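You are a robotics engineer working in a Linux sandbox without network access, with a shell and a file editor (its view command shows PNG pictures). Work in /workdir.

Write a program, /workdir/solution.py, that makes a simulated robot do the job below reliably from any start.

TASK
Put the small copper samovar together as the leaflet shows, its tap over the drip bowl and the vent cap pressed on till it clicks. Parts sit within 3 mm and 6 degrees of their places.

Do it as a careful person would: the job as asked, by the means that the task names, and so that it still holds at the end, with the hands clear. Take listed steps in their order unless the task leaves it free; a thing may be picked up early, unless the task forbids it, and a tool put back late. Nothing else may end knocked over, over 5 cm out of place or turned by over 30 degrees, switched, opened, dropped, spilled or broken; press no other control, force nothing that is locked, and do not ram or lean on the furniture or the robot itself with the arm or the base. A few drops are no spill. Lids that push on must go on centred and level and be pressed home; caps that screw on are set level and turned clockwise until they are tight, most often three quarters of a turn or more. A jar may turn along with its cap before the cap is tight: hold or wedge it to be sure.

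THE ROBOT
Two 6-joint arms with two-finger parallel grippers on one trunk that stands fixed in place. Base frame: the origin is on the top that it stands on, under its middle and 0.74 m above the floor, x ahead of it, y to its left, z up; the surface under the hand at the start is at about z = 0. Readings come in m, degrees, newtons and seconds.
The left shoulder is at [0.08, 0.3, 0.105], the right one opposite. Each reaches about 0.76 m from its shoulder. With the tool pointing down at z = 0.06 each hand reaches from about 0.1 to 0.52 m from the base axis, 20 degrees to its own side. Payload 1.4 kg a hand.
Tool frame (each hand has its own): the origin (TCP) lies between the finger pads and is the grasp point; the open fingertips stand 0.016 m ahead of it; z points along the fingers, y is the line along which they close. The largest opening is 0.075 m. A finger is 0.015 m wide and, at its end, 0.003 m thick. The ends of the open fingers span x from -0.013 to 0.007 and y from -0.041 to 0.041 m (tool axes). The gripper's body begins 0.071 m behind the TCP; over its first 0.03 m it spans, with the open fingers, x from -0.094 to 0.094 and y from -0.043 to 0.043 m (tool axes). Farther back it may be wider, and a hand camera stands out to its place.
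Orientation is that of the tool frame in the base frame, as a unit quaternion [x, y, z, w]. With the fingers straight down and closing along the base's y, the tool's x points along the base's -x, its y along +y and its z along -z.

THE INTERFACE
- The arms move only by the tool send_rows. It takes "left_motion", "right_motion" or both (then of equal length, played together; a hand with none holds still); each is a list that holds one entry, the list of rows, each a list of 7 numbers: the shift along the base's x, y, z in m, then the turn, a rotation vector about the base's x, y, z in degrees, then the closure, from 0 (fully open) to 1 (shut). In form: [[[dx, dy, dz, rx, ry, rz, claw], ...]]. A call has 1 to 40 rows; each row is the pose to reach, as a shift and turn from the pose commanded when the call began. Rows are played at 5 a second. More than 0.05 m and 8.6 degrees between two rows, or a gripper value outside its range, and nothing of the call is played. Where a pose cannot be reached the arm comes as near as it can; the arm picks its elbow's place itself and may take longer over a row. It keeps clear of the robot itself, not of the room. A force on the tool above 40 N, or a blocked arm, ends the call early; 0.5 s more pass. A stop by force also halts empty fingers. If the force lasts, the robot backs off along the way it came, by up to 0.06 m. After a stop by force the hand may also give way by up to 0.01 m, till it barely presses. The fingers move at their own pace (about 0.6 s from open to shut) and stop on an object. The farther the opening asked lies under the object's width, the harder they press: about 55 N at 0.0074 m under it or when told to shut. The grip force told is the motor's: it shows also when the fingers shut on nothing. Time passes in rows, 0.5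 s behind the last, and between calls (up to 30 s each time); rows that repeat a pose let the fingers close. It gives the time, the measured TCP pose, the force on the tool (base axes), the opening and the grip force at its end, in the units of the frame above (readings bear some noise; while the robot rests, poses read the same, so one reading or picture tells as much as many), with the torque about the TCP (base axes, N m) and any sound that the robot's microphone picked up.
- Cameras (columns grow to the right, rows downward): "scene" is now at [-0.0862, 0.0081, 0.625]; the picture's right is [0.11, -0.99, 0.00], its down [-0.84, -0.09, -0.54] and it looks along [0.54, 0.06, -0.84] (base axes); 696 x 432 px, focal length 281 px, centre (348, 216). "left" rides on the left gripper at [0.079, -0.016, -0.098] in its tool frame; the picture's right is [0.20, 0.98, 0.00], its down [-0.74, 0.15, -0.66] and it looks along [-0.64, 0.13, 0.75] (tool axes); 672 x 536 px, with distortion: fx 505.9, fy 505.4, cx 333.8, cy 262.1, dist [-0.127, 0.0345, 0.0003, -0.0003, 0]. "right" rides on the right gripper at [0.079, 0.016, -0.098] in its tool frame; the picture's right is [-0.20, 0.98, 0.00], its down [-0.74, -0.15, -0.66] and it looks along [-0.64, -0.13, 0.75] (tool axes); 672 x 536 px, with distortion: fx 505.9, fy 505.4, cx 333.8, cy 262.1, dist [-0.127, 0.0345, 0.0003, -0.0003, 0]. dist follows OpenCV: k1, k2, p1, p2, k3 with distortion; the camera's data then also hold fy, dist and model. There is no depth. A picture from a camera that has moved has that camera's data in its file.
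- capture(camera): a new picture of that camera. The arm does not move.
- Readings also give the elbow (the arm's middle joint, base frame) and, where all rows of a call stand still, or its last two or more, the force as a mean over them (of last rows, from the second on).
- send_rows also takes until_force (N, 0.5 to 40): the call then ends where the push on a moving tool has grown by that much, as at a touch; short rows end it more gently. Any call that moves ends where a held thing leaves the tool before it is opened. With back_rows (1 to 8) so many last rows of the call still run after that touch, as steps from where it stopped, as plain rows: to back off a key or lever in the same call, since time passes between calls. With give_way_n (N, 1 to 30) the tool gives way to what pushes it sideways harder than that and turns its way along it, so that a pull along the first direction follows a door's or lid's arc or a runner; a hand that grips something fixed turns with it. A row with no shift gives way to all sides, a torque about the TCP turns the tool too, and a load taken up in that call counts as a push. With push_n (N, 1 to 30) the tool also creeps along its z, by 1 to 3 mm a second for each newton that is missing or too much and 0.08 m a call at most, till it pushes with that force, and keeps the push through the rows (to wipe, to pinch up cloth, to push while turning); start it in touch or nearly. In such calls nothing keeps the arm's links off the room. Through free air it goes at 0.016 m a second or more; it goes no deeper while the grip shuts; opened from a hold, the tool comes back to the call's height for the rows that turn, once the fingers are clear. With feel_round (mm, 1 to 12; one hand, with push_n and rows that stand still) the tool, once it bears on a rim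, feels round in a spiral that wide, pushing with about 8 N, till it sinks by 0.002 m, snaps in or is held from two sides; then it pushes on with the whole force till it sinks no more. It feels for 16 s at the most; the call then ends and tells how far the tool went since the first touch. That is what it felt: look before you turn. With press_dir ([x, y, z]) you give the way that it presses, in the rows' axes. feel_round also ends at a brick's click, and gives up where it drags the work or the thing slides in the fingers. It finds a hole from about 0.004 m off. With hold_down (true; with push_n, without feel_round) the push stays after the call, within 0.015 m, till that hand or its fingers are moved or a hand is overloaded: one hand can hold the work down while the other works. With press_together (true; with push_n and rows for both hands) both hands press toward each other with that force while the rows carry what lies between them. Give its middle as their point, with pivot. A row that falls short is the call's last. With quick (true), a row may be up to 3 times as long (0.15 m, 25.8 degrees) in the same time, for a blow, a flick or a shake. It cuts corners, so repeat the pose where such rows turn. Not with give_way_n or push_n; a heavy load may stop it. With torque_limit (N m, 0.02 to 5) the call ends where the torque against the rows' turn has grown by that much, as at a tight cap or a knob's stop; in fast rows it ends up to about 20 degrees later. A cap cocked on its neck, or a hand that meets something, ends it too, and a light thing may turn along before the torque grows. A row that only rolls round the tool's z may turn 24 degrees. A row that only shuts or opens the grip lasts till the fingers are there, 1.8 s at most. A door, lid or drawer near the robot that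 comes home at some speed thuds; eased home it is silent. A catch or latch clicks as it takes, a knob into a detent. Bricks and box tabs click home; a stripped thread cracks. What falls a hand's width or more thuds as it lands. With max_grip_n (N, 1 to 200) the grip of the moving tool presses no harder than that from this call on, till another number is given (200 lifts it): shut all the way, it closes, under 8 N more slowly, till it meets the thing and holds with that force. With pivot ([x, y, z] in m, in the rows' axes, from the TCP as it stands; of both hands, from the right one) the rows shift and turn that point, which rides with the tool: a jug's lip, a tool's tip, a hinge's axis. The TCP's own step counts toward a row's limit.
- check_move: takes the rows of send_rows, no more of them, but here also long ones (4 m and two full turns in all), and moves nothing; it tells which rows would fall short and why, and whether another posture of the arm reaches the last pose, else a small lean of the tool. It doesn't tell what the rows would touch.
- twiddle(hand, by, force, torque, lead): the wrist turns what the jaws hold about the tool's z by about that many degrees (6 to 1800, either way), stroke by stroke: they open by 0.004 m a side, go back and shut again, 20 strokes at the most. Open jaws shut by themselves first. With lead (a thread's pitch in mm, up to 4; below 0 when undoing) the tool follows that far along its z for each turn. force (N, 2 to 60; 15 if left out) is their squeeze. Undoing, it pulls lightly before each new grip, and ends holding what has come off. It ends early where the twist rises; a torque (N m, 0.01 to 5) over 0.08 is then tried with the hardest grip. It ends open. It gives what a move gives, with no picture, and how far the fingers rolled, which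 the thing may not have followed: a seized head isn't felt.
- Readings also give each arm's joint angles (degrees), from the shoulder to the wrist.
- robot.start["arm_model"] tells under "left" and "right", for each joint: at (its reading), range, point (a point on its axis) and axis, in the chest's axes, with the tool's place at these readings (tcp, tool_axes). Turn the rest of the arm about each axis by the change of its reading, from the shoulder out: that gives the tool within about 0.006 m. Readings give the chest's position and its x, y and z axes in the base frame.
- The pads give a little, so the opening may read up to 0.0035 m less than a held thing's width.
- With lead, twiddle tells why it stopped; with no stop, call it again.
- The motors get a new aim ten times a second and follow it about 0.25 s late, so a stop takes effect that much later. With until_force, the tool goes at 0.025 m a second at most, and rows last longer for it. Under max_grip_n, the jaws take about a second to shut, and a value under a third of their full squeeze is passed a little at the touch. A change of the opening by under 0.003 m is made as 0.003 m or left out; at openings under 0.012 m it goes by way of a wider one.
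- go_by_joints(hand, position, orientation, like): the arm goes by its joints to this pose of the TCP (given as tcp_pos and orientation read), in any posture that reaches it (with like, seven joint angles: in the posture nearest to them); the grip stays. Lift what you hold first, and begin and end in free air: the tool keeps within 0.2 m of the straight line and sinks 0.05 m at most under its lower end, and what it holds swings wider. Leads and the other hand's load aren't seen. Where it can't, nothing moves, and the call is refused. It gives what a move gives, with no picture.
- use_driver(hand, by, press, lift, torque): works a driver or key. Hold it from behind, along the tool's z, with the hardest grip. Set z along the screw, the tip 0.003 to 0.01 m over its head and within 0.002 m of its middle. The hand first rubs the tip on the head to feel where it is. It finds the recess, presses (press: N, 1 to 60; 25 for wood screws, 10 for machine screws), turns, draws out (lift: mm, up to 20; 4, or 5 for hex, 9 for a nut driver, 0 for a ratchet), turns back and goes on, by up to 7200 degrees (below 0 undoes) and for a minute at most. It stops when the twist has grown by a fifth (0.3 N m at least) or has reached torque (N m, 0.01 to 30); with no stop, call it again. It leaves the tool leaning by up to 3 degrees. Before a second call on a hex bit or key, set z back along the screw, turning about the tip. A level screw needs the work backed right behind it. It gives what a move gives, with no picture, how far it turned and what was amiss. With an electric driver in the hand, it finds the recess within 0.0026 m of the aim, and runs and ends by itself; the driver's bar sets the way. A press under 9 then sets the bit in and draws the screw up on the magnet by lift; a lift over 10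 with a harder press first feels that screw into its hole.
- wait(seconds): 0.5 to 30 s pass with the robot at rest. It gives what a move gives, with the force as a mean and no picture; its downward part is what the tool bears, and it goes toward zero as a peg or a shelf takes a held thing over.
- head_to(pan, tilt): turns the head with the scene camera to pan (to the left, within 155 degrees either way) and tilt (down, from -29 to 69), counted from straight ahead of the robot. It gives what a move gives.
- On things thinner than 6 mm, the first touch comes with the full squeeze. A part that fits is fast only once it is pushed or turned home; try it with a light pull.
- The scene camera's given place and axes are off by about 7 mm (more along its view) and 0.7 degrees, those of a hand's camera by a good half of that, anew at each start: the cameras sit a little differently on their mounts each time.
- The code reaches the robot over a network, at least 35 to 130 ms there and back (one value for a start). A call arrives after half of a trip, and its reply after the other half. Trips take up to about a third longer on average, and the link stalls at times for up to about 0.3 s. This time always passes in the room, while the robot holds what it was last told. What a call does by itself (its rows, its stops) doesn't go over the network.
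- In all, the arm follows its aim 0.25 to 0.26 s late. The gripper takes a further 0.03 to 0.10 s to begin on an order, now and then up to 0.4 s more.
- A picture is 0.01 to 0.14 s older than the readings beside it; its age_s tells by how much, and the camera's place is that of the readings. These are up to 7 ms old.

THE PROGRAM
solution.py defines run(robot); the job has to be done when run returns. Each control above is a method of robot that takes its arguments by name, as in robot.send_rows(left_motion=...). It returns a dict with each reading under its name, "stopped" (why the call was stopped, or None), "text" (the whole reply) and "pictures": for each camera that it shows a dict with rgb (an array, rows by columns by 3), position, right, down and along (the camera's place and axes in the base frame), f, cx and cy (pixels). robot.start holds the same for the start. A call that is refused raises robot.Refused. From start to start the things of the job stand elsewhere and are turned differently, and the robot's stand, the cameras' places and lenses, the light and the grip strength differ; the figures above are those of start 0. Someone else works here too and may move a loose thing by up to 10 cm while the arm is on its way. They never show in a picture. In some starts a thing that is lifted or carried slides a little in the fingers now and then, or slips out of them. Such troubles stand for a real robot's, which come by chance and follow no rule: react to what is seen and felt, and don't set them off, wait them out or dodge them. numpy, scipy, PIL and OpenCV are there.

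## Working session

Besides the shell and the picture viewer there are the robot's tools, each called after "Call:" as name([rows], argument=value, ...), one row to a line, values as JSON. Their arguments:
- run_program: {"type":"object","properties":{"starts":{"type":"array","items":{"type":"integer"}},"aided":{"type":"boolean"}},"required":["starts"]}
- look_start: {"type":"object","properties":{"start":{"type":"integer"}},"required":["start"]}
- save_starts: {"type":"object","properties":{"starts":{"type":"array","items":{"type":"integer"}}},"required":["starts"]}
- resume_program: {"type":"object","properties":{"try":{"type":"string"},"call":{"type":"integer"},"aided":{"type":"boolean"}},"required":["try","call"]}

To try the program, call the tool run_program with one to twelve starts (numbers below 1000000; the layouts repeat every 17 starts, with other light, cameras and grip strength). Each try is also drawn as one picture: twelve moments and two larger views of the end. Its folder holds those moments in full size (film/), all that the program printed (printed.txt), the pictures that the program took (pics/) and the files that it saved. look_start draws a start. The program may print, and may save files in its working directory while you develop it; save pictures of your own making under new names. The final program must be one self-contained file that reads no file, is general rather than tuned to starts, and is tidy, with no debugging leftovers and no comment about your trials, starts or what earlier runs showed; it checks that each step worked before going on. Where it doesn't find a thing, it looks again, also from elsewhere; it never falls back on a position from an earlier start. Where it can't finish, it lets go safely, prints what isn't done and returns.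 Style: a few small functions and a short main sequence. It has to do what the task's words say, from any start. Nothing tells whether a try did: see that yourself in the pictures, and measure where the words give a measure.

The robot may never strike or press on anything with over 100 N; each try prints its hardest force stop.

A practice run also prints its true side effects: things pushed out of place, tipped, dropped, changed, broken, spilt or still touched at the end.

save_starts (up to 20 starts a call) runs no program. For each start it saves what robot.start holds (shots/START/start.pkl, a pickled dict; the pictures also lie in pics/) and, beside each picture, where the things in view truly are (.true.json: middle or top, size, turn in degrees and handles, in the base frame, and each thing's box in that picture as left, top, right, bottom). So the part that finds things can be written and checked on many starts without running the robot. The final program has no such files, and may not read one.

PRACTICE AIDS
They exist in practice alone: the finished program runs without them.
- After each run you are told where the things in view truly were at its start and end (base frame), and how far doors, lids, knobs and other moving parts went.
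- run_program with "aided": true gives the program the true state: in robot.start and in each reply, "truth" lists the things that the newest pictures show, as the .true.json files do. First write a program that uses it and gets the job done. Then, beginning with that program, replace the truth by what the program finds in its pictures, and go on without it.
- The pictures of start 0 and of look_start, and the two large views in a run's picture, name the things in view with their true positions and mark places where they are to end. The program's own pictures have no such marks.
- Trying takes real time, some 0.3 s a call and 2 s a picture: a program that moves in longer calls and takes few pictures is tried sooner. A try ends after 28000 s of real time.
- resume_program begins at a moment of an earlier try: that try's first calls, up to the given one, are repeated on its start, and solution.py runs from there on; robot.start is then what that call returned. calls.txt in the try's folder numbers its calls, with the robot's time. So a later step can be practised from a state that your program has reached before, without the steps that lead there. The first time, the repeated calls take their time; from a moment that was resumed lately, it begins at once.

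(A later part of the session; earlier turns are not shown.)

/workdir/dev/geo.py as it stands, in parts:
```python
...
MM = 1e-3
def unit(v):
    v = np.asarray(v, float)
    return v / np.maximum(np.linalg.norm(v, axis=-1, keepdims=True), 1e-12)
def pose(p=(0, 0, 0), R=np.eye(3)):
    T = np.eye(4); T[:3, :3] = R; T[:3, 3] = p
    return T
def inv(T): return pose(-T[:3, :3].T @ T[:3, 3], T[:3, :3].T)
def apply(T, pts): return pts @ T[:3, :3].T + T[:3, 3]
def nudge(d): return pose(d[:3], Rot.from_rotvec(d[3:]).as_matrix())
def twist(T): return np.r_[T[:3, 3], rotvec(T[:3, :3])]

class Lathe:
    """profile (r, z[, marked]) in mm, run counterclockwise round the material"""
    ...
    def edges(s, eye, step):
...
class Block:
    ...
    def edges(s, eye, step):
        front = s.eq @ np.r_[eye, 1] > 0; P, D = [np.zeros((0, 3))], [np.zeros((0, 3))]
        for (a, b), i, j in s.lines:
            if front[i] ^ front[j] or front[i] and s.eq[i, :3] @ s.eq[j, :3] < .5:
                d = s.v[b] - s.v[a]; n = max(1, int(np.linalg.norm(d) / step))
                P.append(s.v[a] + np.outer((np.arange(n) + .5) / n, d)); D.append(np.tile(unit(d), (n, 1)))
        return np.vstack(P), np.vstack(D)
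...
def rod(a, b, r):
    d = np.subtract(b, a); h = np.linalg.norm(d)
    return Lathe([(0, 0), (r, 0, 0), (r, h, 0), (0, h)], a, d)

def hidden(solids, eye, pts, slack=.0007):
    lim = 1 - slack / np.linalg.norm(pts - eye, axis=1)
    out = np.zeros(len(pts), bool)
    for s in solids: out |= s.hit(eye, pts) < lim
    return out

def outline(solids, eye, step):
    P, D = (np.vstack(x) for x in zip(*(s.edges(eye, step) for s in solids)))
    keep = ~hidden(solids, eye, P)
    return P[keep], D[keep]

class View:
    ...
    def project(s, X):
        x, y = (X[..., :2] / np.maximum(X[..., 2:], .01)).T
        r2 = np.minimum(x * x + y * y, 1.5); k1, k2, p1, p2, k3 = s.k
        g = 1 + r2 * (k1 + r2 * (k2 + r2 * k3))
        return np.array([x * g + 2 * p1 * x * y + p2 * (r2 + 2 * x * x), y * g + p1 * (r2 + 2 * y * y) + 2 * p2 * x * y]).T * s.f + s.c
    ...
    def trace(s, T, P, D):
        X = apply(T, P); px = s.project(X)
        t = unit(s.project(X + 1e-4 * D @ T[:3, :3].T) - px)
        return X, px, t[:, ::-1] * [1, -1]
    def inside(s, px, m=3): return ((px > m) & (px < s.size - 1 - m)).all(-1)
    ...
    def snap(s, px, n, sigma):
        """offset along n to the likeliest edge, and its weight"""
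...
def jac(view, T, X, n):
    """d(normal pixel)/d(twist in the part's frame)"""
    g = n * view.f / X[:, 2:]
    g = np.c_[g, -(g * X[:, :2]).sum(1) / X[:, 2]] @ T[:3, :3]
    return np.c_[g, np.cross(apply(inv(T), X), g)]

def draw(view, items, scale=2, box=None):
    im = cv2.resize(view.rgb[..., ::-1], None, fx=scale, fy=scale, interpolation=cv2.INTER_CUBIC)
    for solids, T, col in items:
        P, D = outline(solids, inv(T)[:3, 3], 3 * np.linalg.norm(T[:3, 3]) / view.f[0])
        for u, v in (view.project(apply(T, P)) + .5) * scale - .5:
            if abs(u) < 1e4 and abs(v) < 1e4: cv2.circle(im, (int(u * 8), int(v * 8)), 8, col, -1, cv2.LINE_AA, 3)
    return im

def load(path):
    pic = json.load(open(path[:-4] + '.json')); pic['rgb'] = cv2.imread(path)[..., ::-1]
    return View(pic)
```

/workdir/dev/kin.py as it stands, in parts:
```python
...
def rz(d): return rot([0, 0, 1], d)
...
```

Call:
run_program(starts=[13,1], aided=true)

```text
start 13: the program ran to its end; ended at 234 s after 145 calls; force stops 0; side effects: none; picture: runs/007_start13/film.png
truly, at the start (base frame, m): iron grate middle [0.159, 0.168, 0.012], turned 13.0 degrees; brass drip bowl middle [0.274, 0.279, 0.019], turned 100.0 degrees; copper samovar tank middle [0.429, 0.3, 0.07], turned -90.0 degrees; brass tap key middle [0.401, -0.128, 0.028], turned 58.0 degrees; copper samovar lid middle [0.46, -0.03, 0.02], turned -90.0 degrees; brass crown middle [0.46, -0.271, 0.018], turned -145.0 degrees; small white teapot middle [0.165, -0.174, 0.028], turned -34.0 degrees; steel tea infuser middle [0.149, 0.251, 0.02], turned 142.0 degrees; small teapot lid middle [0.169, 0.028, 0.013], turned 44.0 degrees; brass vent cap middle [0.307, -0.108, 0.015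], turned 65.0 degrees; samovar foot middle [0.36, 0.11, 0.028], turned -90.0 degrees; green tray middle [0.38, 0.11, 0.01], turned -90.0 degrees; samovar leaflet middle [0.688, 0.115, 0.193], turned -90.0 degrees
truly, at the end (base frame, m): iron grate middle [0.159, 0.168, 0.012], turned 13.0 degrees; brass drip bowl middle [0.274, 0.279, 0.019], turned 100.0 degrees; copper samovar tank middle [0.429, 0.3, 0.07], turned -90.0 degrees; brass tap key middle [0.401, -0.128, 0.028], turned 58.0 degrees; copper samovar lid middle [0.46, -0.03, 0.02], turned -90.0 degrees; brass crown middle [0.52, -0.288, 0.018], turned -146.0 degrees; small white teapot middle [0.165, -0.174, 0.028], turned -34.0 degrees; steel tea infuser middle [0.149, 0.251, 0.02], turned 142.0 degrees; small teapot lid middle [0.169, 0.028, 0.013], turned 44.0 degrees; brass vent cap middle [0.307, -0.108, 0.015], turned 65.0 degrees; samovar foot middle [0.36, 0.11, 0.028], turned -90.0 degrees; green tray middle [0.38, 0.11, 0.01], turned -90.0 degrees; samovar leaflet middle [0.688, 0.115, 0.193], turned -90.0 degrees
0 iron grate right (np.float64(0.20000000000000004), 15)
1 iron grate right (np.float64(0.22000000000000006), 37)
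2 copper samovar tank left (np.float64(0.26), 5)
3 copper samovar tank left (np.float64(0.26), 47)
4 copper samovar tank left (np.float64(0.26), 47)
5 copper samovar tank right (np.float64(0.31000000000000005), 47)
6 brass tap key left (np.float64(0.20000000000000004), 15)
7 brass tap key left (np.float64(0.24000000000000007), 37)
8 brass tap key left (np.float64(0.21000000000000005), 37)
9 brass tap key right (np.float64(0.20000000000000004), 10)
10 brass tap key right (np.float64(0.23000000000000007), 37)
11 brass tap key right (np.float64(0.19000000000000003), 42)
12 copper samovar lid left (np.float64(0.23), 10)
13 copper samovar lid left (np.float64(0.32000000000000006), 37)
14 copper samovar lid right (np.float64(0.23), 5)
15 copper samovar lid right (np.float64(0.28), 37)
16 copper samovar lid right (np.float64(0.30000000000000004), 42)
17 brass crown right (np.float64(0.20000000000000004), 5)
18 brass crown right (np.float64(0.21000000000000005), 37)
19 small white teapot left (np.float64(0.23), 10)
20 small white teapot left (np.float64(0.25), 37)
21 small teapot lid left (np.float64(0.19000000000000003), 5)
22 small teapot lid left (np.float64(0.22000000000000006), 37)
23 small teapot lid right (np.float64(0.19000000000000003), 5)
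24 brass vent cap left (np.float64(0.19000000000000003), 5)
25 brass vent cap left (np.float64(0.23000000000000007), 42)
26 brass vent cap right (np.float64(0.19000000000000003), 5)
27 samovar foot left (np.float64(0.23), 5)
28 samovar foot left (np.float64(0.28), 47)
29 samovar foot right (np.float64(0.23), 10)
30 samovar foot right (np.float64(0.28), 42)
31 samovar foot right (np.float64(0.28), 42)

start 1: the program ran to its end; ended at 236 s after 140 calls; force stops 0; side effects: none; picture: runs/007_start1/film.png
truly, at the start (base frame, m): iron grate middle [0.264, 0.155, 0.018], turned 70.0 degrees; brass drip bowl middle [0.251, 0.243, 0.019], turned 138.0 degrees; copper samovar tank middle [0.432, 0.193, 0.07], turned 81.0 degrees; brass tap key middle [0.141, 0.135, 0.022], turned 115.0 degrees; copper samovar lid middle [0.46, -0.13, 0.02], turned -90.0 degrees; brass crown middle [0.506, -0.248, 0.024], turned 109.0 degrees; small white teapot middle [0.375, -0.27, 0.034], turned -90.0 degrees; steel tea infuser middle [0.149, 0.054, 0.02], turned 139.0 degrees; small teapot lid middle [0.198, -0.107, 0.016], turned -43.0 degrees; brass vent cap middle [0.365, -0.139, 0.015], turned -121.0 degrees; samovar foot middle [0.36, 0.01, 0.028], turned -90.0 degrees; green tray middle [0.38, 0.01, 0.01], turned -90.0 degrees; samovar leaflet middle [0.702, 0.021, 0.193], turned -89.0 degrees
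truly, at the end (base frame, m): iron grate middle [0.299, 0.088, 0.018], turned 72.0 degrees; brass drip bowl middle [0.251, 0.243, 0.019], turned 138.0 degrees; copper samovar tank middle [0.432, 0.193, 0.07], turned 81.0 degrees; brass tap key middle [0.141, 0.135, 0.022], turned 115.0 degrees; copper samovar lid middle [0.46, -0.13, 0.02], turned -90.0 degrees; brass crown middle [0.506, -0.248, 0.024], turned 109.0 degrees; small white teapot middle [0.375, -0.27, 0.034], turned -90.0 degrees; steel tea infuser middle [0.149, 0.054, 0.02], turned 139.0 degrees; small teapot lid middle [0.198, -0.107, 0.016], turned -43.0 degrees; brass vent cap middle [0.365, -0.139, 0.015], turned -121.0 degrees; samovar foot middle [0.36, 0.01, 0.028], turned -90.0 degrees; green tray middle [0.38, 0.01, 0.01], turned -90.0 degrees
0 iron grate left (np.float64(0.20000000000000004), 5)
1 iron grate right (np.float64(0.23000000000000007), 10)
2 copper samovar tank left (np.float64(0.27), 10)
3 copper samovar tank left (np.float64(0.26), 47)
4 copper samovar tank left (np.float64(0.26), 47)
5 copper samovar tank right (np.float64(0.27), 47)
6 copper samovar tank right (np.float64(0.26), 47)
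7 brass tap key right (np.float64(0.20000000000000004), 10)
8 copper samovar lid left (np.float64(0.29000000000000004), 15)
9 copper samovar lid left (np.float64(0.31000000000000005), 37)
10 copper samovar lid right (np.float64(0.23), 5)
11 copper samovar lid right (np.float64(0.32000000000000006), 37)
12 brass crown right (np.float64(0.20000000000000004), 0)
13 small white teapot left (np.float64(0.29000000000000004), 37)
14 small white teapot right (np.float64(0.23), 5)
15 small white teapot right (np.float64(0.24000000000000002), 42)
16 small white teapot right (np.float64(0.24000000000000002), 42)
17 steel tea infuser left (np.float64(0.20000000000000004), 5)
18 steel tea infuser right (np.float64(0.20000000000000004), 37)
19 small teapot lid left (np.float64(0.20000000000000004), 5)
20 small teapot lid left (np.float64(0.20000000000000004), 37)
21 small teapot lid right (np.float64(0.20000000000000004), 0)
22 brass vent cap left (np.float64(0.23000000000000007), 10)
23 brass vent cap right (np.float64(0.23000000000000007), 0)
24 brass vent cap right (np.float64(0.22000000000000006), 37)
25 samovar foot left (np.float64(0.23), 5)
26 samovar foot left (np.float64(0.29000000000000004), 42)
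27 samovar foot right (np.float64(0.23), 5)
28 samovar foot right (np.float64(0.28), 42)
29 samovar foot right (np.float64(0.29000000000000004), 37)
```

```bash
cd /workdir/dev; cat > sv.py <<'E'
from geo import *
import sys
def survey(run):
    out=[]
    for r in pickle.load(open(f'../runs/{run}/survey.pkl','rb')):
        pic=r[2][r[1]] if r[1] in r[2] else r[2]
        out.append(dict(name=r[0],side=r[1],view=View(pic),text=r[3],things=r[-1]))
    return out
S={'a':survey('005_start11'),'b':survey('007_start13'),'c':survey('007_start1')}
def get(k): return S[k[0]][int(k[1:])]
def tile(ims,cols,out='../pics/a.png'):
    ims=list(ims)
    while len(ims)%cols: ims.append(np.zeros_like(ims[0]))
    cv2.imwrite(out,np.vstack([np.hstack(ims[i:i+cols]) for i in range(0,len(ims),cols)]))
def crop(im,c,h,size,tag='',flip=True):
    cx,cy=int(c[0]),int(c[1]);h=int(h)
    im=cv2.copyMakeBorder(im,2000,2000,2000,2000,0)[cy-h+2000:cy+h+2000,cx-h+2000:cx+h+2000]
    if flip: im=im[::-1,::-1]
    im=cv2.resize(im,(size,size),interpolation=cv2.INTER_CUBIC if size>2*h else cv2.INTER_AREA)
    cv2.putText(im,tag,(3,14),0,.5,(0,0,255),1); return im
if __name__=='__main__':
    ims=[]
    for a in sys.argv[3:]:
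        k,cx,cy,h=a.split(',')
        ims.append(crop(get(k)['view'].rgb[...,::-1],(int(cx),int(cy)),int(h),int(sys.argv[2]),k))
    tile(ims,int(sys.argv[1]))
E
python3 sv.py 4 450 b3,334,200,200 b4,334,200,200 c3,334,200,200 c5,334,200,200 b7,334,190,80 b8,334,190,80 b10,334,190,80 b11,334,190,80 b16,334,190,130 b18,334,190,110 c15,334,190,160 c16,334,190,160 c18,334,190,100 c20,334,190,90 b25,334,190,70 b30,334,190,180
```

```text
Traceback (most recent call last):
  File "/workdir/dev/sv.py", line 9, in <module>
    S={'a':survey('005_start11'),'b':survey('007_start13'),'c':survey('007_start1')}
                                     ~~~~~~^^^^^^^^^^^^^^^
  File "/workdir/dev/sv.py", line 7, in survey
    out.append(dict(name=r[0],side=r[1],view=View(pic),text=r[3],things=r[-1]))
                                             ~~~~^^^^^
  File "/workdir/dev/geo.py", line 99, in __init__
    s.rgb = np.asarray(pic['rgb'])
                       ~~~^^^^^^^
IndexError: only integers, slices (`:`), ellipsis (`...`), numpy.newaxis (`None`) and integer or boolean arrays are valid indices
```

View /workdir/pics/a.png

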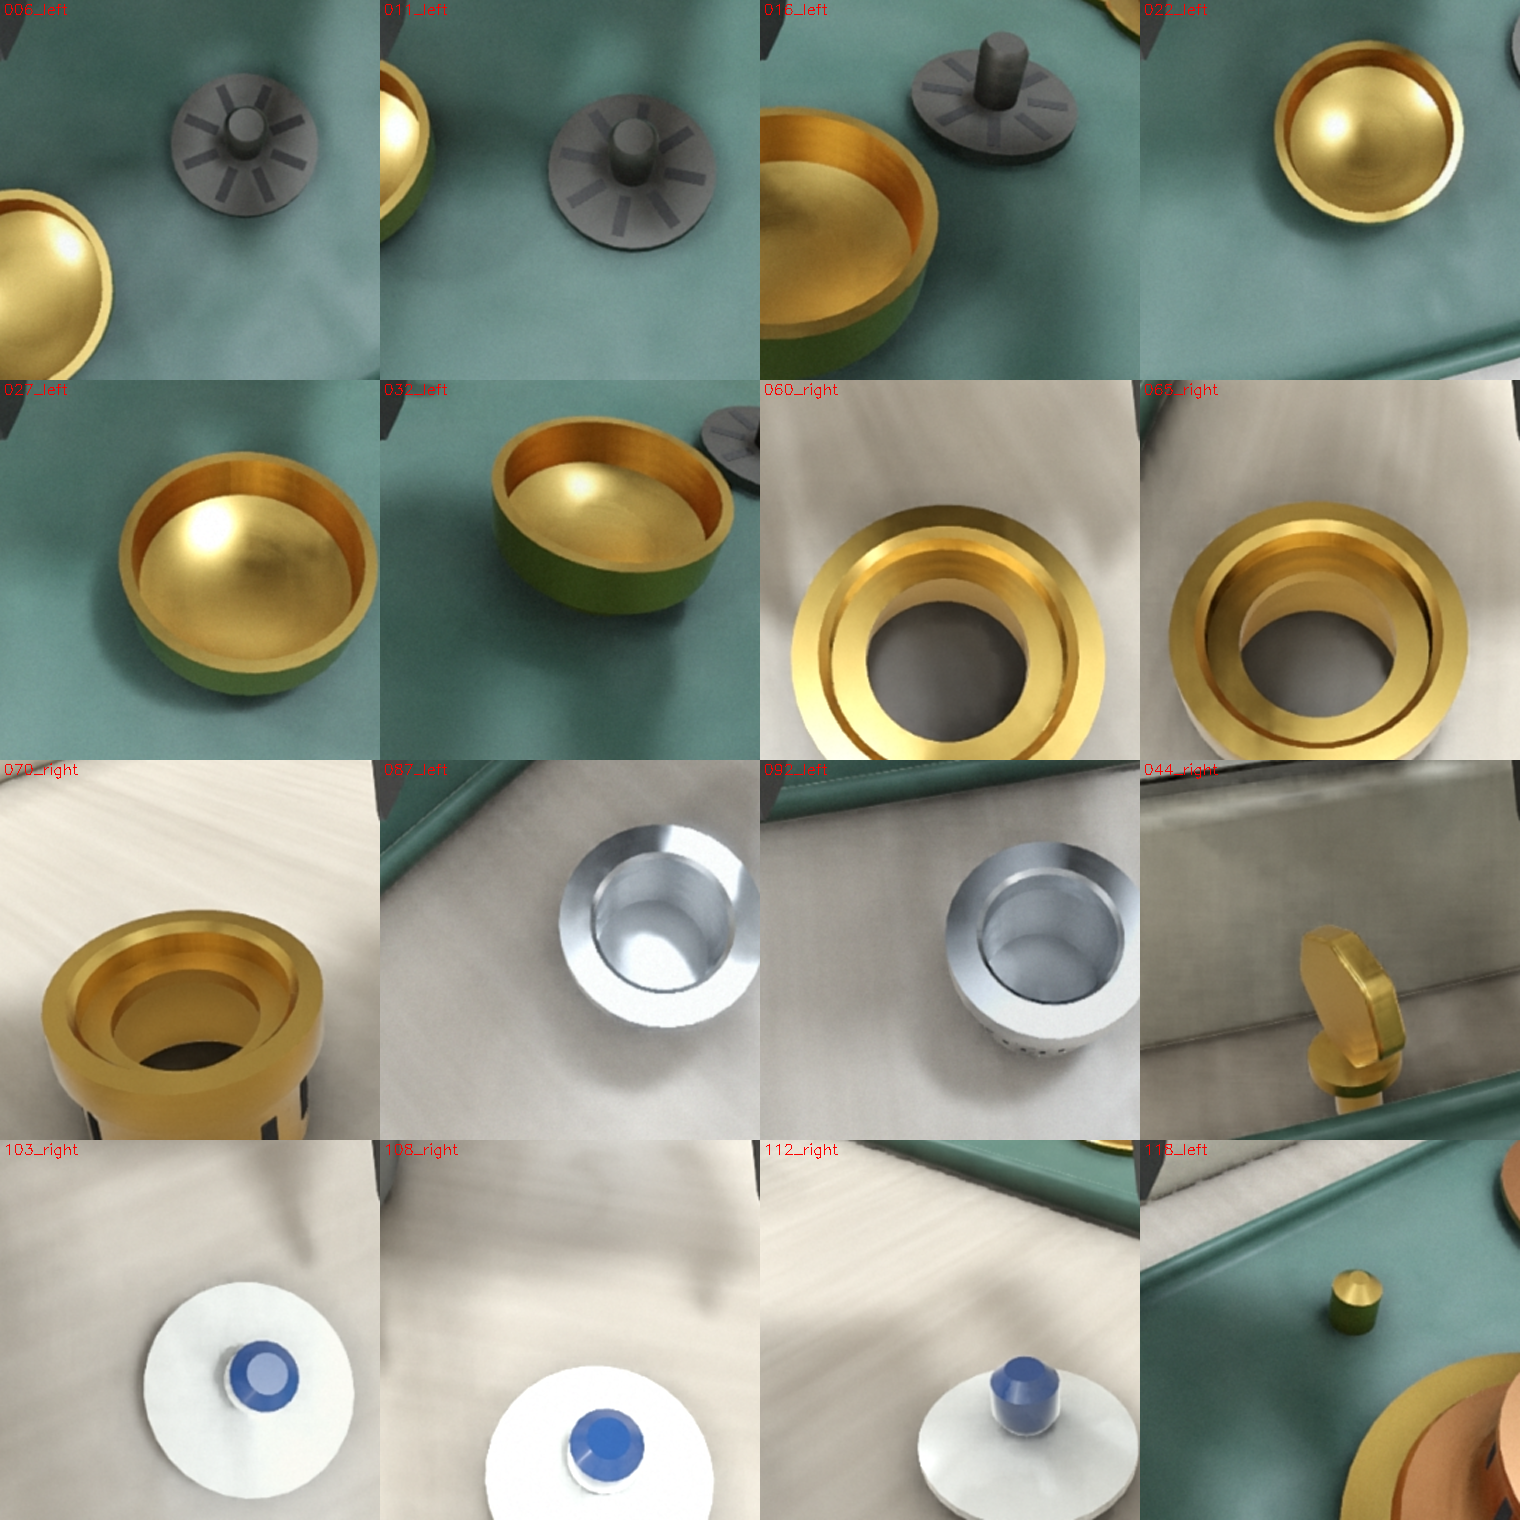

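```bash
cd /workdir/dev; sed -i "s/pic=r\[2\]\[r\[1\]\] if r\[1\] in r\[2\] else r\[2\]/pic=r[2] if 'rgb' in r[2] else r[2][r[1]]/" sv.py
python3 sv.py 4 400 b3,334,200,200 b4,334,200,200 c3,334,200,200 c5,334,200,200 b7,334,190,80 b8,334,190,80 b10,334,190,80 b11,334,190,80 b16,334,190,130 b18,334,190,110 c15,334,190,160 c16,334,190,160 c18,334,190,100 c20,334,190,90 b25,334,190,70 b30,334,190,180 && echo ok
```

```text
ok
```

View /workdir/pics/a.png

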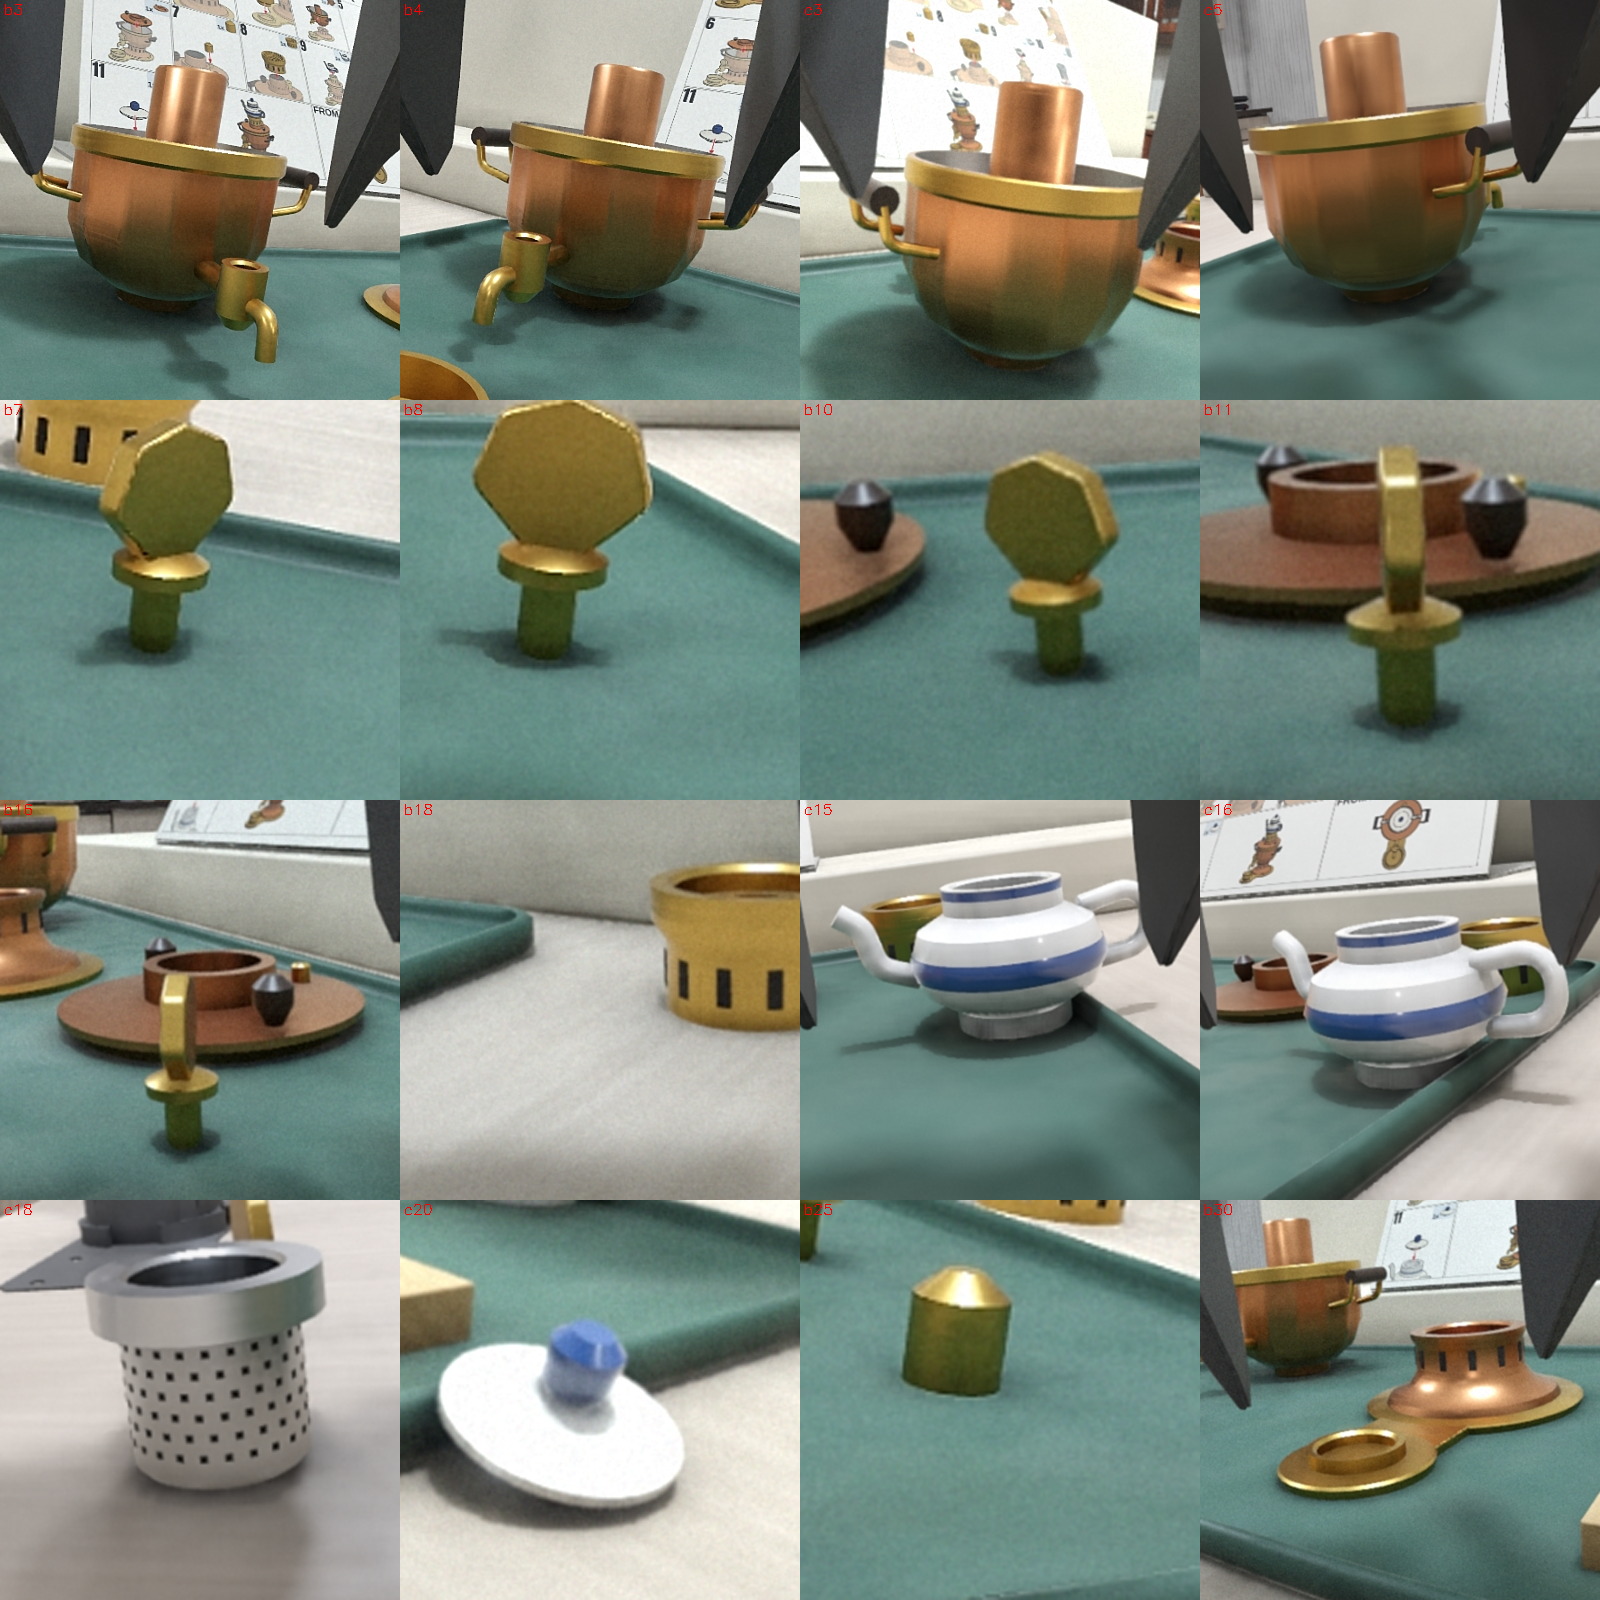

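```bash
cd /workdir/dev; cat > match.py <<'E'
from geo import *

def bearings(view):
    """edge evidence at half size for eight directions, less what clutter alone would give"""
    if not hasattr(view, 'maps'):
        xx, xy, yy = ((a * b).sum(-1) for a, b in ((view.gx, view.gx), (view.gx, view.gy), (view.gy, view.gy)))
        maps = []
        for a in np.arange(8) * np.pi / 8:
            c, s = np.float32(np.cos(a)), np.float32(np.sin(a))
            e = c * c * xx + 2 * c * s * xy + s * s * yy
            good = np.maximum(np.sqrt(np.abs(e)) - 2 * np.sqrt(np.abs(xx + yy - e)), 0) ** 2
            m = cv2.pyrDown(cv2.dilate(good / (good + 9), np.ones((3, 3))))
            maps.append(m - .6 * cv2.blur(m, (15, 15)))
        view.maps = np.array(maps)
    return view.maps

def samples(view, solids, T, screens=(), gap=4):
    eye = inv(T)[:3, 3]
    P, D = outline(solids, eye, gap * np.linalg.norm(eye) / view.f[0])
    X = apply(T, P); keep = view.inside(view.project(X)) & (X[:, 2] > .02)
    for other, To in screens:
        back = inv(To)
        keep[keep] = ~hidden(other, back[:3, 3], apply(back, X[keep]))
    return P[keep], D[keep]

def shifts(view, px, n, reach):
    maps = bearings(view); r = int(reach / 2) + 1
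    maps = np.pad(maps, ((0, 0), (r, r), (r, r)))
    total = np.zeros((2 * r + 1, 2 * r + 1), np.float32)
    for (u, v), b in zip(np.round(px / 2).astype(int), np.round(np.arctan2(n[:, 1], n[:, 0]) * 8 / np.pi).astype(int) % 8):
        total += maps[b, v:v + 2 * r + 1, u:u + 2 * r + 1]
    return total / (len(px) + 10), 2 * np.stack(np.meshgrid(*[np.arange(-r, r + 1)] * 2), -1)

def refine(view, solids, T, T0, stiff, screens=(), sigmas=(3, 3, 2, 2, 1.3, 1.3, 1, 1)):
    for i, sigma in enumerate(sigmas):
        if i % 3 == 0: P, D = samples(view, solids, T, screens)
        if len(P) < 10: return T, np.zeros((6, 6)), 0.
        X, px, n = view.trace(T, P, D)
        off, w = view.snap(px, n, sigma)
        J = jac(view, T, X, n); info = (J.T * w) @ J / sigma ** 2
        step = np.linalg.solve(info + stiff, (J.T * w) @ off / sigma ** 2 - stiff @ twist(inv(T0) @ T))
        T = T @ nudge(step)
    return T, info, w.sum() / (len(w) + 5)

def locate(view, solids, T0, cov, screens=(), yaws=(0,), tries=4):
    c = solids[0].T[:3, 3] + [0, 0, solids[0].rz[:, 1].mean()] if hasattr(solids[0], 'rz') else np.zeros(3)
    found = []
    for yaw in yaws:
        Z = pose(R=rz(yaw)); A = np.kron(np.eye(2), rz(yaw).T)
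        Ty, cy = T0 @ Z, A @ cov @ A.T
        X = apply(Ty, c[None]); ray = unit(X[0]); dist = np.linalg.norm(X)
        J = np.r_[jac(view, Ty, np.r_[X, X], np.eye(2)), [np.r_[ray @ Ty[:3, :3], np.cross(c, ray @ Ty[:3, :3])]]]
        S = J @ cy @ J.T; gain = cy @ J.T @ np.linalg.inv(S)
        lean = S[2, :2] @ np.linalg.inv(S[:2, :2]); spread = np.sqrt(S[2, 2])
        k = int(2 * spread / (.04 * dist) + .5)
        for depth in np.arange(-k, k + 1) * .04 * dist:
            T = Ty @ nudge(gain @ [0, 0, depth])
            P, D = samples(view, solids, T, screens, 6)
            if len(P) < 10: continue
            _, px, n = view.trace(T, P, D)
            score, d = shifts(view, px, n, 3.5 * np.sqrt(max(S[0, 0], S[1, 1])) + 2)
            d = np.dstack([d, np.full(score.shape, depth)])
            score = score - .004 * ((d @ np.linalg.inv(S + np.diag([2, 2, (.02 * dist) ** 2]))) * d).sum(-1)
            peaks = np.argwhere(score >= cv2.dilate(score, np.ones((5, 5))))
            for v, u in sorted(peaks, key=lambda i: -score[tuple(i)])[:3]:
                found.append((score[v, u], Ty @ nudge(gain @ d[v, u]), Ty, np.linalg.inv(cy)))
    fits = [refine(view, solids, *f[1:], screens) for f in sorted(found, key=lambda f: -f[0])[:tries]]
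    return max(fits, key=lambda f: f[2], default=(T0, np.zeros((6, 6)), 0.))
E
cat > models.py <<'E'
from geo import *
class Pm(dict):
    """records the parameters that a model reads"""
    def __call__(s, name, v): return s.setdefault(name, float(v))
def path(pts, r): return [rod(a, b, r) for a, b in zip(pts, pts[1:])]
def foot(p):
    t=p('t',3); x=-p('bx',105); w=p('w',26)
    return [Lathe([(0,0),(62,0),(62,t),(p('r1',51),t),(p('r1',51),p('z1',7)),(p('r2',38),p('z2',17),0),(p('r3',30),p('z3',26),0),(p('r3',30),p('z4',39),0),(p('r5',32),p('z5',42),0),(p('r5',32),44),(p('r6',25),44),(p('r7',24),p('z7',43),0),(p('r7',24),p('z8',28)),(0,p('z8',28))]),
            Lathe([(0,0),(p('br',37),0),(p('br',37),t),(p('b1',23),t),(p('b1',23),p('bz',9)),(p('b2',19.5),p('bz',9)),(p('b2',19.5),p('bz2',3)),(0,p('bz2',3))],(x,0,0)),
            Block([(a,b,c) for a in (-40,x) for b in (-w,w) for c in (.1,t-.1)])]
def grate(p):
    return [Lathe([(0,0),(23,0),(23,p('t',4)),(p('r',6.5),p('t',4)),(p('r',6.5),p('z',20)),(p('r2',4),23),(0,23)])]
def bowl(p):
    return [Lathe([(0,0),(p('r0',18),0),(p('r0',18),p('z0',6)),(p('r',27),p('z1',12)),(p('r',27),26),(p('ri',24.5),26),(p('ri',24.5),p('z2',15)),(0,p('z3',10))])]
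def tank(p):
    x=-p('tx',85); zt=p('tz',48); hy=p('hy',79); hz=p('hz',80); hw=p('hw',18)
    out=[Lathe([(0,0),(p('r0',22),0),(p('r0',22),p('z0',8)),(p('r1',40),p('z1',18),0),(p('r2',53),p('z2',35),0),(p('r3',58),p('z3',55),0),(p('r3',58),p('z4',80)),(p('r5',60),p('z4',80)),(p('r5',60),p('z5',88)),(p('r6',56.5),p('z5',88)),(p('r6',56.5),50),(40,25),(p('rc',19),25),(p('rc',19),p('zc',126)),(p('rc2',17.5),128),(p('rc3',16),128),(p('rc3',16),60),(0,60)]),
         Lathe([(0,p('t0',25)),(p('t1',5),p('t0',25)),(p('tr',9),p('t2',30)),(p('tr',9),zt),(p('ti',5.5),zt),(p('ti',5.5),32),(0,32)],(x,0,0))]
    out+=[rod((-50,0,p('pz',40)),(x+6,0,p('pz',40)),p('pr',5))]
    out+=path([(x-6,0,p('s0',36)),(-p('s1',102),0,p('s2',35)),(-p('s3',107),0,p('s4',29)),(-p('s3',107),0,p('s5',18))],p('sr',3.8))
    for g in (1,-1):
        out+=[Lathe([(0,-hw),(p('hr',6),-hw),(p('hr',6),hw),(0,hw)],(0,g*hy,hz),(1,0,0))]
        for e in (1,-1): out+=path([(e*p('ax',15),g*55,p('az',62)),(e*p('ax',15),g*p('ay',74),p('az2',63)),(e*p('ax',15),g*hy,hz-4)],p('ar',2.3))
    return out
def key(p):
    r=p('hr',15); c=p('hc',30); t=p('ht',2.7); a=np.arange(7)*2*np.pi/7
    return [Lathe([(0,0),(p('r0',3),0),(p('r',4.2),p('z0',2)),(p('r',4.2),p('z1',14)),(p('rc',9),p('z1',14)),(p('rc',9),p('z2',16.5)),(3,p('z3',19)),(0,p('z3',19))]),
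            Block([(x,r*np.sin(b),c+p('hv',14)*np.cos(b)) for x in (-t,t) for b in a])]
def lid(p):
    knob=[(0,8),(p('k0',4),8),(p('k0',4),p('kz0',12),0),(p('k1',7),p('kz1',22)),(p('k2',3),27),(0,27)]
    return [Lathe([(p('ri',20),p('zt',23)),(p('ri',20),0),(p('r0',55),0),(p('r0',55),p('z0',5)),(60,p('z0',5)),(60,p('z1',7.5)),(p('rc',25),p('z2',11)),(p('rc',25),p('zt',23)),(p('ri',20),p('zt',23)),(p('ri',20),0)]),
            Lathe(knob,(0,p('ky',44),0)),Lathe(knob,(0,-p('ky',44),0)),
            Lathe([(0,8),(p('vr',3.5),8),(p('vr',3.5),p('vz',17)),(0,p('vz',17))],(p('vx',42),0,0))]
def cap(p):
    return [Lathe([(0,0),(p('r',8),0),(p('r',8),p('z',14)),(p('r2',3),18),(0,18)])]
def crown(p):
    return [Lathe([(p('ri',17),p('zl',29)),(p('ri',17),p('zi',18)),(p('rb',21),p('zi',18)),(p('rb',21),0),(p('r0',26),0),(p('r0',26),p('z0',19),0),(p('r',30),p('z1',25)),(p('r',30),36),(p('r2',24.5),36),(p('r3',22.5),p('z3',34)),(p('r3',22.5),p('zl',29)),(p('ri',17),p('zl',29)),(p('ri',17),p('zi',18))])]
def pot(p):
    out=[Lathe([(0,0),(p('r0',20),0),(p('r0',20),p('z0',8)),(p('r1',27),p('z1',11),0),(p('r2',35),p('z2',20),1),(p('r3',37),p('z3',29),1),(p('r4',33),p('z4',38),0),(p('rn',22.5),p('z5',46)),(p('rn',22.5),p('z6',52),1),(p('rn',22.5),p('z7',55),1),(p('rn',22.5),56),(p('ri',19),56),(p('ri2',18),p('zi',54),0),(p('ri2',18),p('zi2',46)),(30,30),(0,12)])]
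    out+=path([(0,33,p('s0',23)),(0,p('s1',46),p('s2',27)),(0,p('s3',54),p('s4',43)),(0,p('s5',61),p('s6',50))],p('sr',4))
    out+=path([(0,-28,p('h0',43)),(0,-p('h1',50),p('h2',47)),(0,-p('h3',60),p('h4',42)),(0,-p('h5',62),p('h6',31)),(0,-p('h7',54),p('h8',21)),(0,-33,p('h9',19))],p('hr',4))
    return out
def infuser(p):
    return [Lathe([(0,0),(p('r0',15.5),0),(p('r',17),p('z0',2)),(p('r',17),p('z1',31)),(23,p('z1',31)),(23,39),(p('r2',16),39),(p('ri',15),p('z2',38)),(p('ri',15),p('z3',3)),(0,p('z3',3))])]
def top(p):
    return [Lathe([(0,0),(p('r0',13),0),(p('r0',13),p('z0',6)),(23,p('z0',6)),(23,p('z1',8)),(p('k0',6),p('z2',12)),(p('k1',7),p('z3',22)),(p('k2',4),26),(0,26)])]
MAKE={'samovar foot':foot,'iron grate':grate,'brass drip bowl':bowl,'copper samovar tank':tank,'brass tap key':key,'copper samovar lid':lid,'brass vent cap':cap,'brass crown':crown,'small white teapot':pot,'steel tea infuser':infuser,'small teapot lid':top}
SHORT={v.__name__:k for k,v in MAKE.items()}
OFFSET={'samovar foot':(-40,0),'copper samovar tank':(-25.5,0),'small white teapot':(0,0)}
def true_pose(t):
    R=rz(t['yaw']+90)
    p=np.array(t['centre'])-R@np.r_[OFFSET.get(t['name'],(0,0)),0]*MM; p[2]=t['foot_top_z'][0]
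    return pose(p,R)
def params(n):
    try: return Pm(json.load(open(f'/workdir/dev/shape_{n}.json')))
    except FileNotFoundError: return Pm()
def model(n): return globals()[n](params(n))
E
cat > shapefit.py <<'E'
from sv import *
from match import *
import models, sys
from models import *
def adj(T):
    R,p=T[:3,:3],T[:3,3]; A=np.zeros((6,6)); A[:3,:3]=A[3:,3:]=R; A[:3,3:]=np.cross(p,R.T).T
    return A
def prior(T0):
    A=adj(inv(T0)); return A@np.diag([.006]*3+[.05]*3)**2@A.T+np.diag([.001]*3+[.002,.002,.02])**2
def views(n):
    out=[]
    for k in S:
        for i,r in enumerate(S[k]):
            if r['name']==SHORT[n]:
                t=[t for t in r['things'] if t['name']==r['name']]
                if t: out.append((f'{k}{i}',r['view'],inv(r['view'].T)@true_pose(t[0])))
    return out
def show(n,vs,Ts,sol,cols=4,size=400,tags=None):
    ims=[]
    for j,((k,v,_),T) in enumerate(zip(vs,Ts)):
        px=v.project(apply(T,outline(sol,inv(T)[:3,3],.003)[0])); lo,hi=px.min(0),px.max(0)
        h=max(hi-lo)/2+10; sc=max(1,int(size/2/h+.99))
        ims.append(crop(draw(v,[(sol,T,(0,0,255))],sc),(lo+hi)/2*sc,h*sc,size,k+(' %.2f'%tags[j] if tags else '')))
    tile(ims,cols)
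def shape_step(n,p,vs,Ts,sigma,fixed=(),soft=1.):
    f=getattr(models,n); sol=f(p); names=[k for k in p if k not in fixed]
    alt=[f(Pm({**p,k:p[k]+.02})) for k in names]
    H=np.eye(len(names))/soft**2; g=np.zeros(len(names)); back=[]
    for (k,v,T0),T in zip(vs,Ts):
        eye=inv(T)[:3,3]; step=2*np.linalg.norm(eye)/v.f[0]
        P,D=samples(v,sol,T,(),2); X,px,nn=v.trace(T,P,D); off,w=v.snap(px,nn,sigma); w=w/sigma**2
        J=jac(v,T,X,nn); K=np.zeros((len(P),len(names)))
        from scipy.spatial import cKDTree
        for j,s2 in enumerate(alt):
            P2,D2=(np.vstack(x) for x in zip(*(s.edges(eye,step) for s in s2)))
            d,i=cKDTree(np.c_[P2,D2*.003]).query(np.c_[P,D*.003])
            K[:,j]=np.where(d<1e-4,((v.project(apply(T,P2[i]))-px)*nn).sum(1)/.02,0)
        st=np.linalg.inv(prior(T0)); A=(J.T*w)@J+st; B=(J.T*w)@K; b=(J.T*w)@off-st@twist(inv(T0)@T)
        H+=(K.T*w)@K-B.T@np.linalg.solve(A,B); g+=(K.T*w)@off-B.T@np.linalg.solve(A,b); back.append((A,B,b))
    d=np.linalg.solve(H,g)
    for k,x in zip(names,d): p[k]+=x
    return [T@nudge(np.linalg.solve(A,b-B@d)) for T,(A,B,b) in zip(Ts,back)],dict(zip(names,np.sqrt(np.diag(np.linalg.inv(H)))))
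if __name__=='__main__':
    n=sys.argv[1]; opt=dict(a.split('=') for a in sys.argv[2:])
    p=params(n); f=getattr(models,n); sol=f(p)
    for a in opt.get('set','').split(','):
        if a: p[a.split(':')[0]]=float(a.split(':')[1])
    sol=f(p)
    vs=[v for v in views(n) if v[0] not in opt.get('skip','').split(',')]
    if 'only' in opt: vs=[v for v in vs if v[0] in opt['only'].split(',')]
    fits=[locate(v,sol,T0,prior(T0),tries=6) for k,v,T0 in vs]; Ts=[f_[0] for f_ in fits]
    if 'fit' in opt:
        for sigma in [float(x) for x in opt['fit'].split(',') for _ in range(3)]:
            Ts,sd=shape_step(n,p,vs,Ts,sigma,opt.get('fix','').split(','),.3)
        sol=f(p); print(n,' '.join('%s=%.1f%s'%(k,p[k],'?' if sd.get(k,0)>.2 else '') for k in p))
        json.dump(p,open(f'shape_{n}.json','w'))
        fits=[refine(v,sol,T,T0,np.linalg.inv(prior(T0)),sigmas=(1,1)) for (k,v,T0),T in zip(vs,Ts)]
    print(' '.join('%s:%.2f'%(v[0],f_[2]) for v,f_ in zip(vs,fits)))
    pickle.dump({v[0]:T for v,T in zip(vs,Ts)},open(f'poses_{n}.pkl','wb'))
    sh=[i for i,v in enumerate(vs) if 'show' not in opt or v[0] in opt['show'].split(',')]
    show(n,[vs[i] for i in sh],[Ts[i] for i in sh],sol,int(opt.get('cols',4)),int(opt.get('size',380)),[fits[i][2] for i in sh])
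E
time python3 shapefit.py foot fit=4,3,2,1.3,1 show=a24,a25,b27,b28,b30,c27 cols=3 size=520
```

```text
foot t=4.0 bx=107.9 w=25.8 r1=49.7 z1=4.6 r2=33.8 z2=16.1? r3=31.0 z3=22.4? z4=40.4? r5=33.0 z5=44.0 r6=25.9 r7=24.6 z7=41.2? z8=21.5 br=33.9 b1=20.4 bz=9.8 b2=19.0 bz2=3.7
a22:0.61 a23:0.55 b27:0.58 b28:0.57 b29:0.46 b30:0.53 b31:0.41 c25:0.51 c26:0.53 c27:0.53 c28:0.39 c29:0.60
real	0m20.157s
user	0m19.348s
sys	0m1.093s
```

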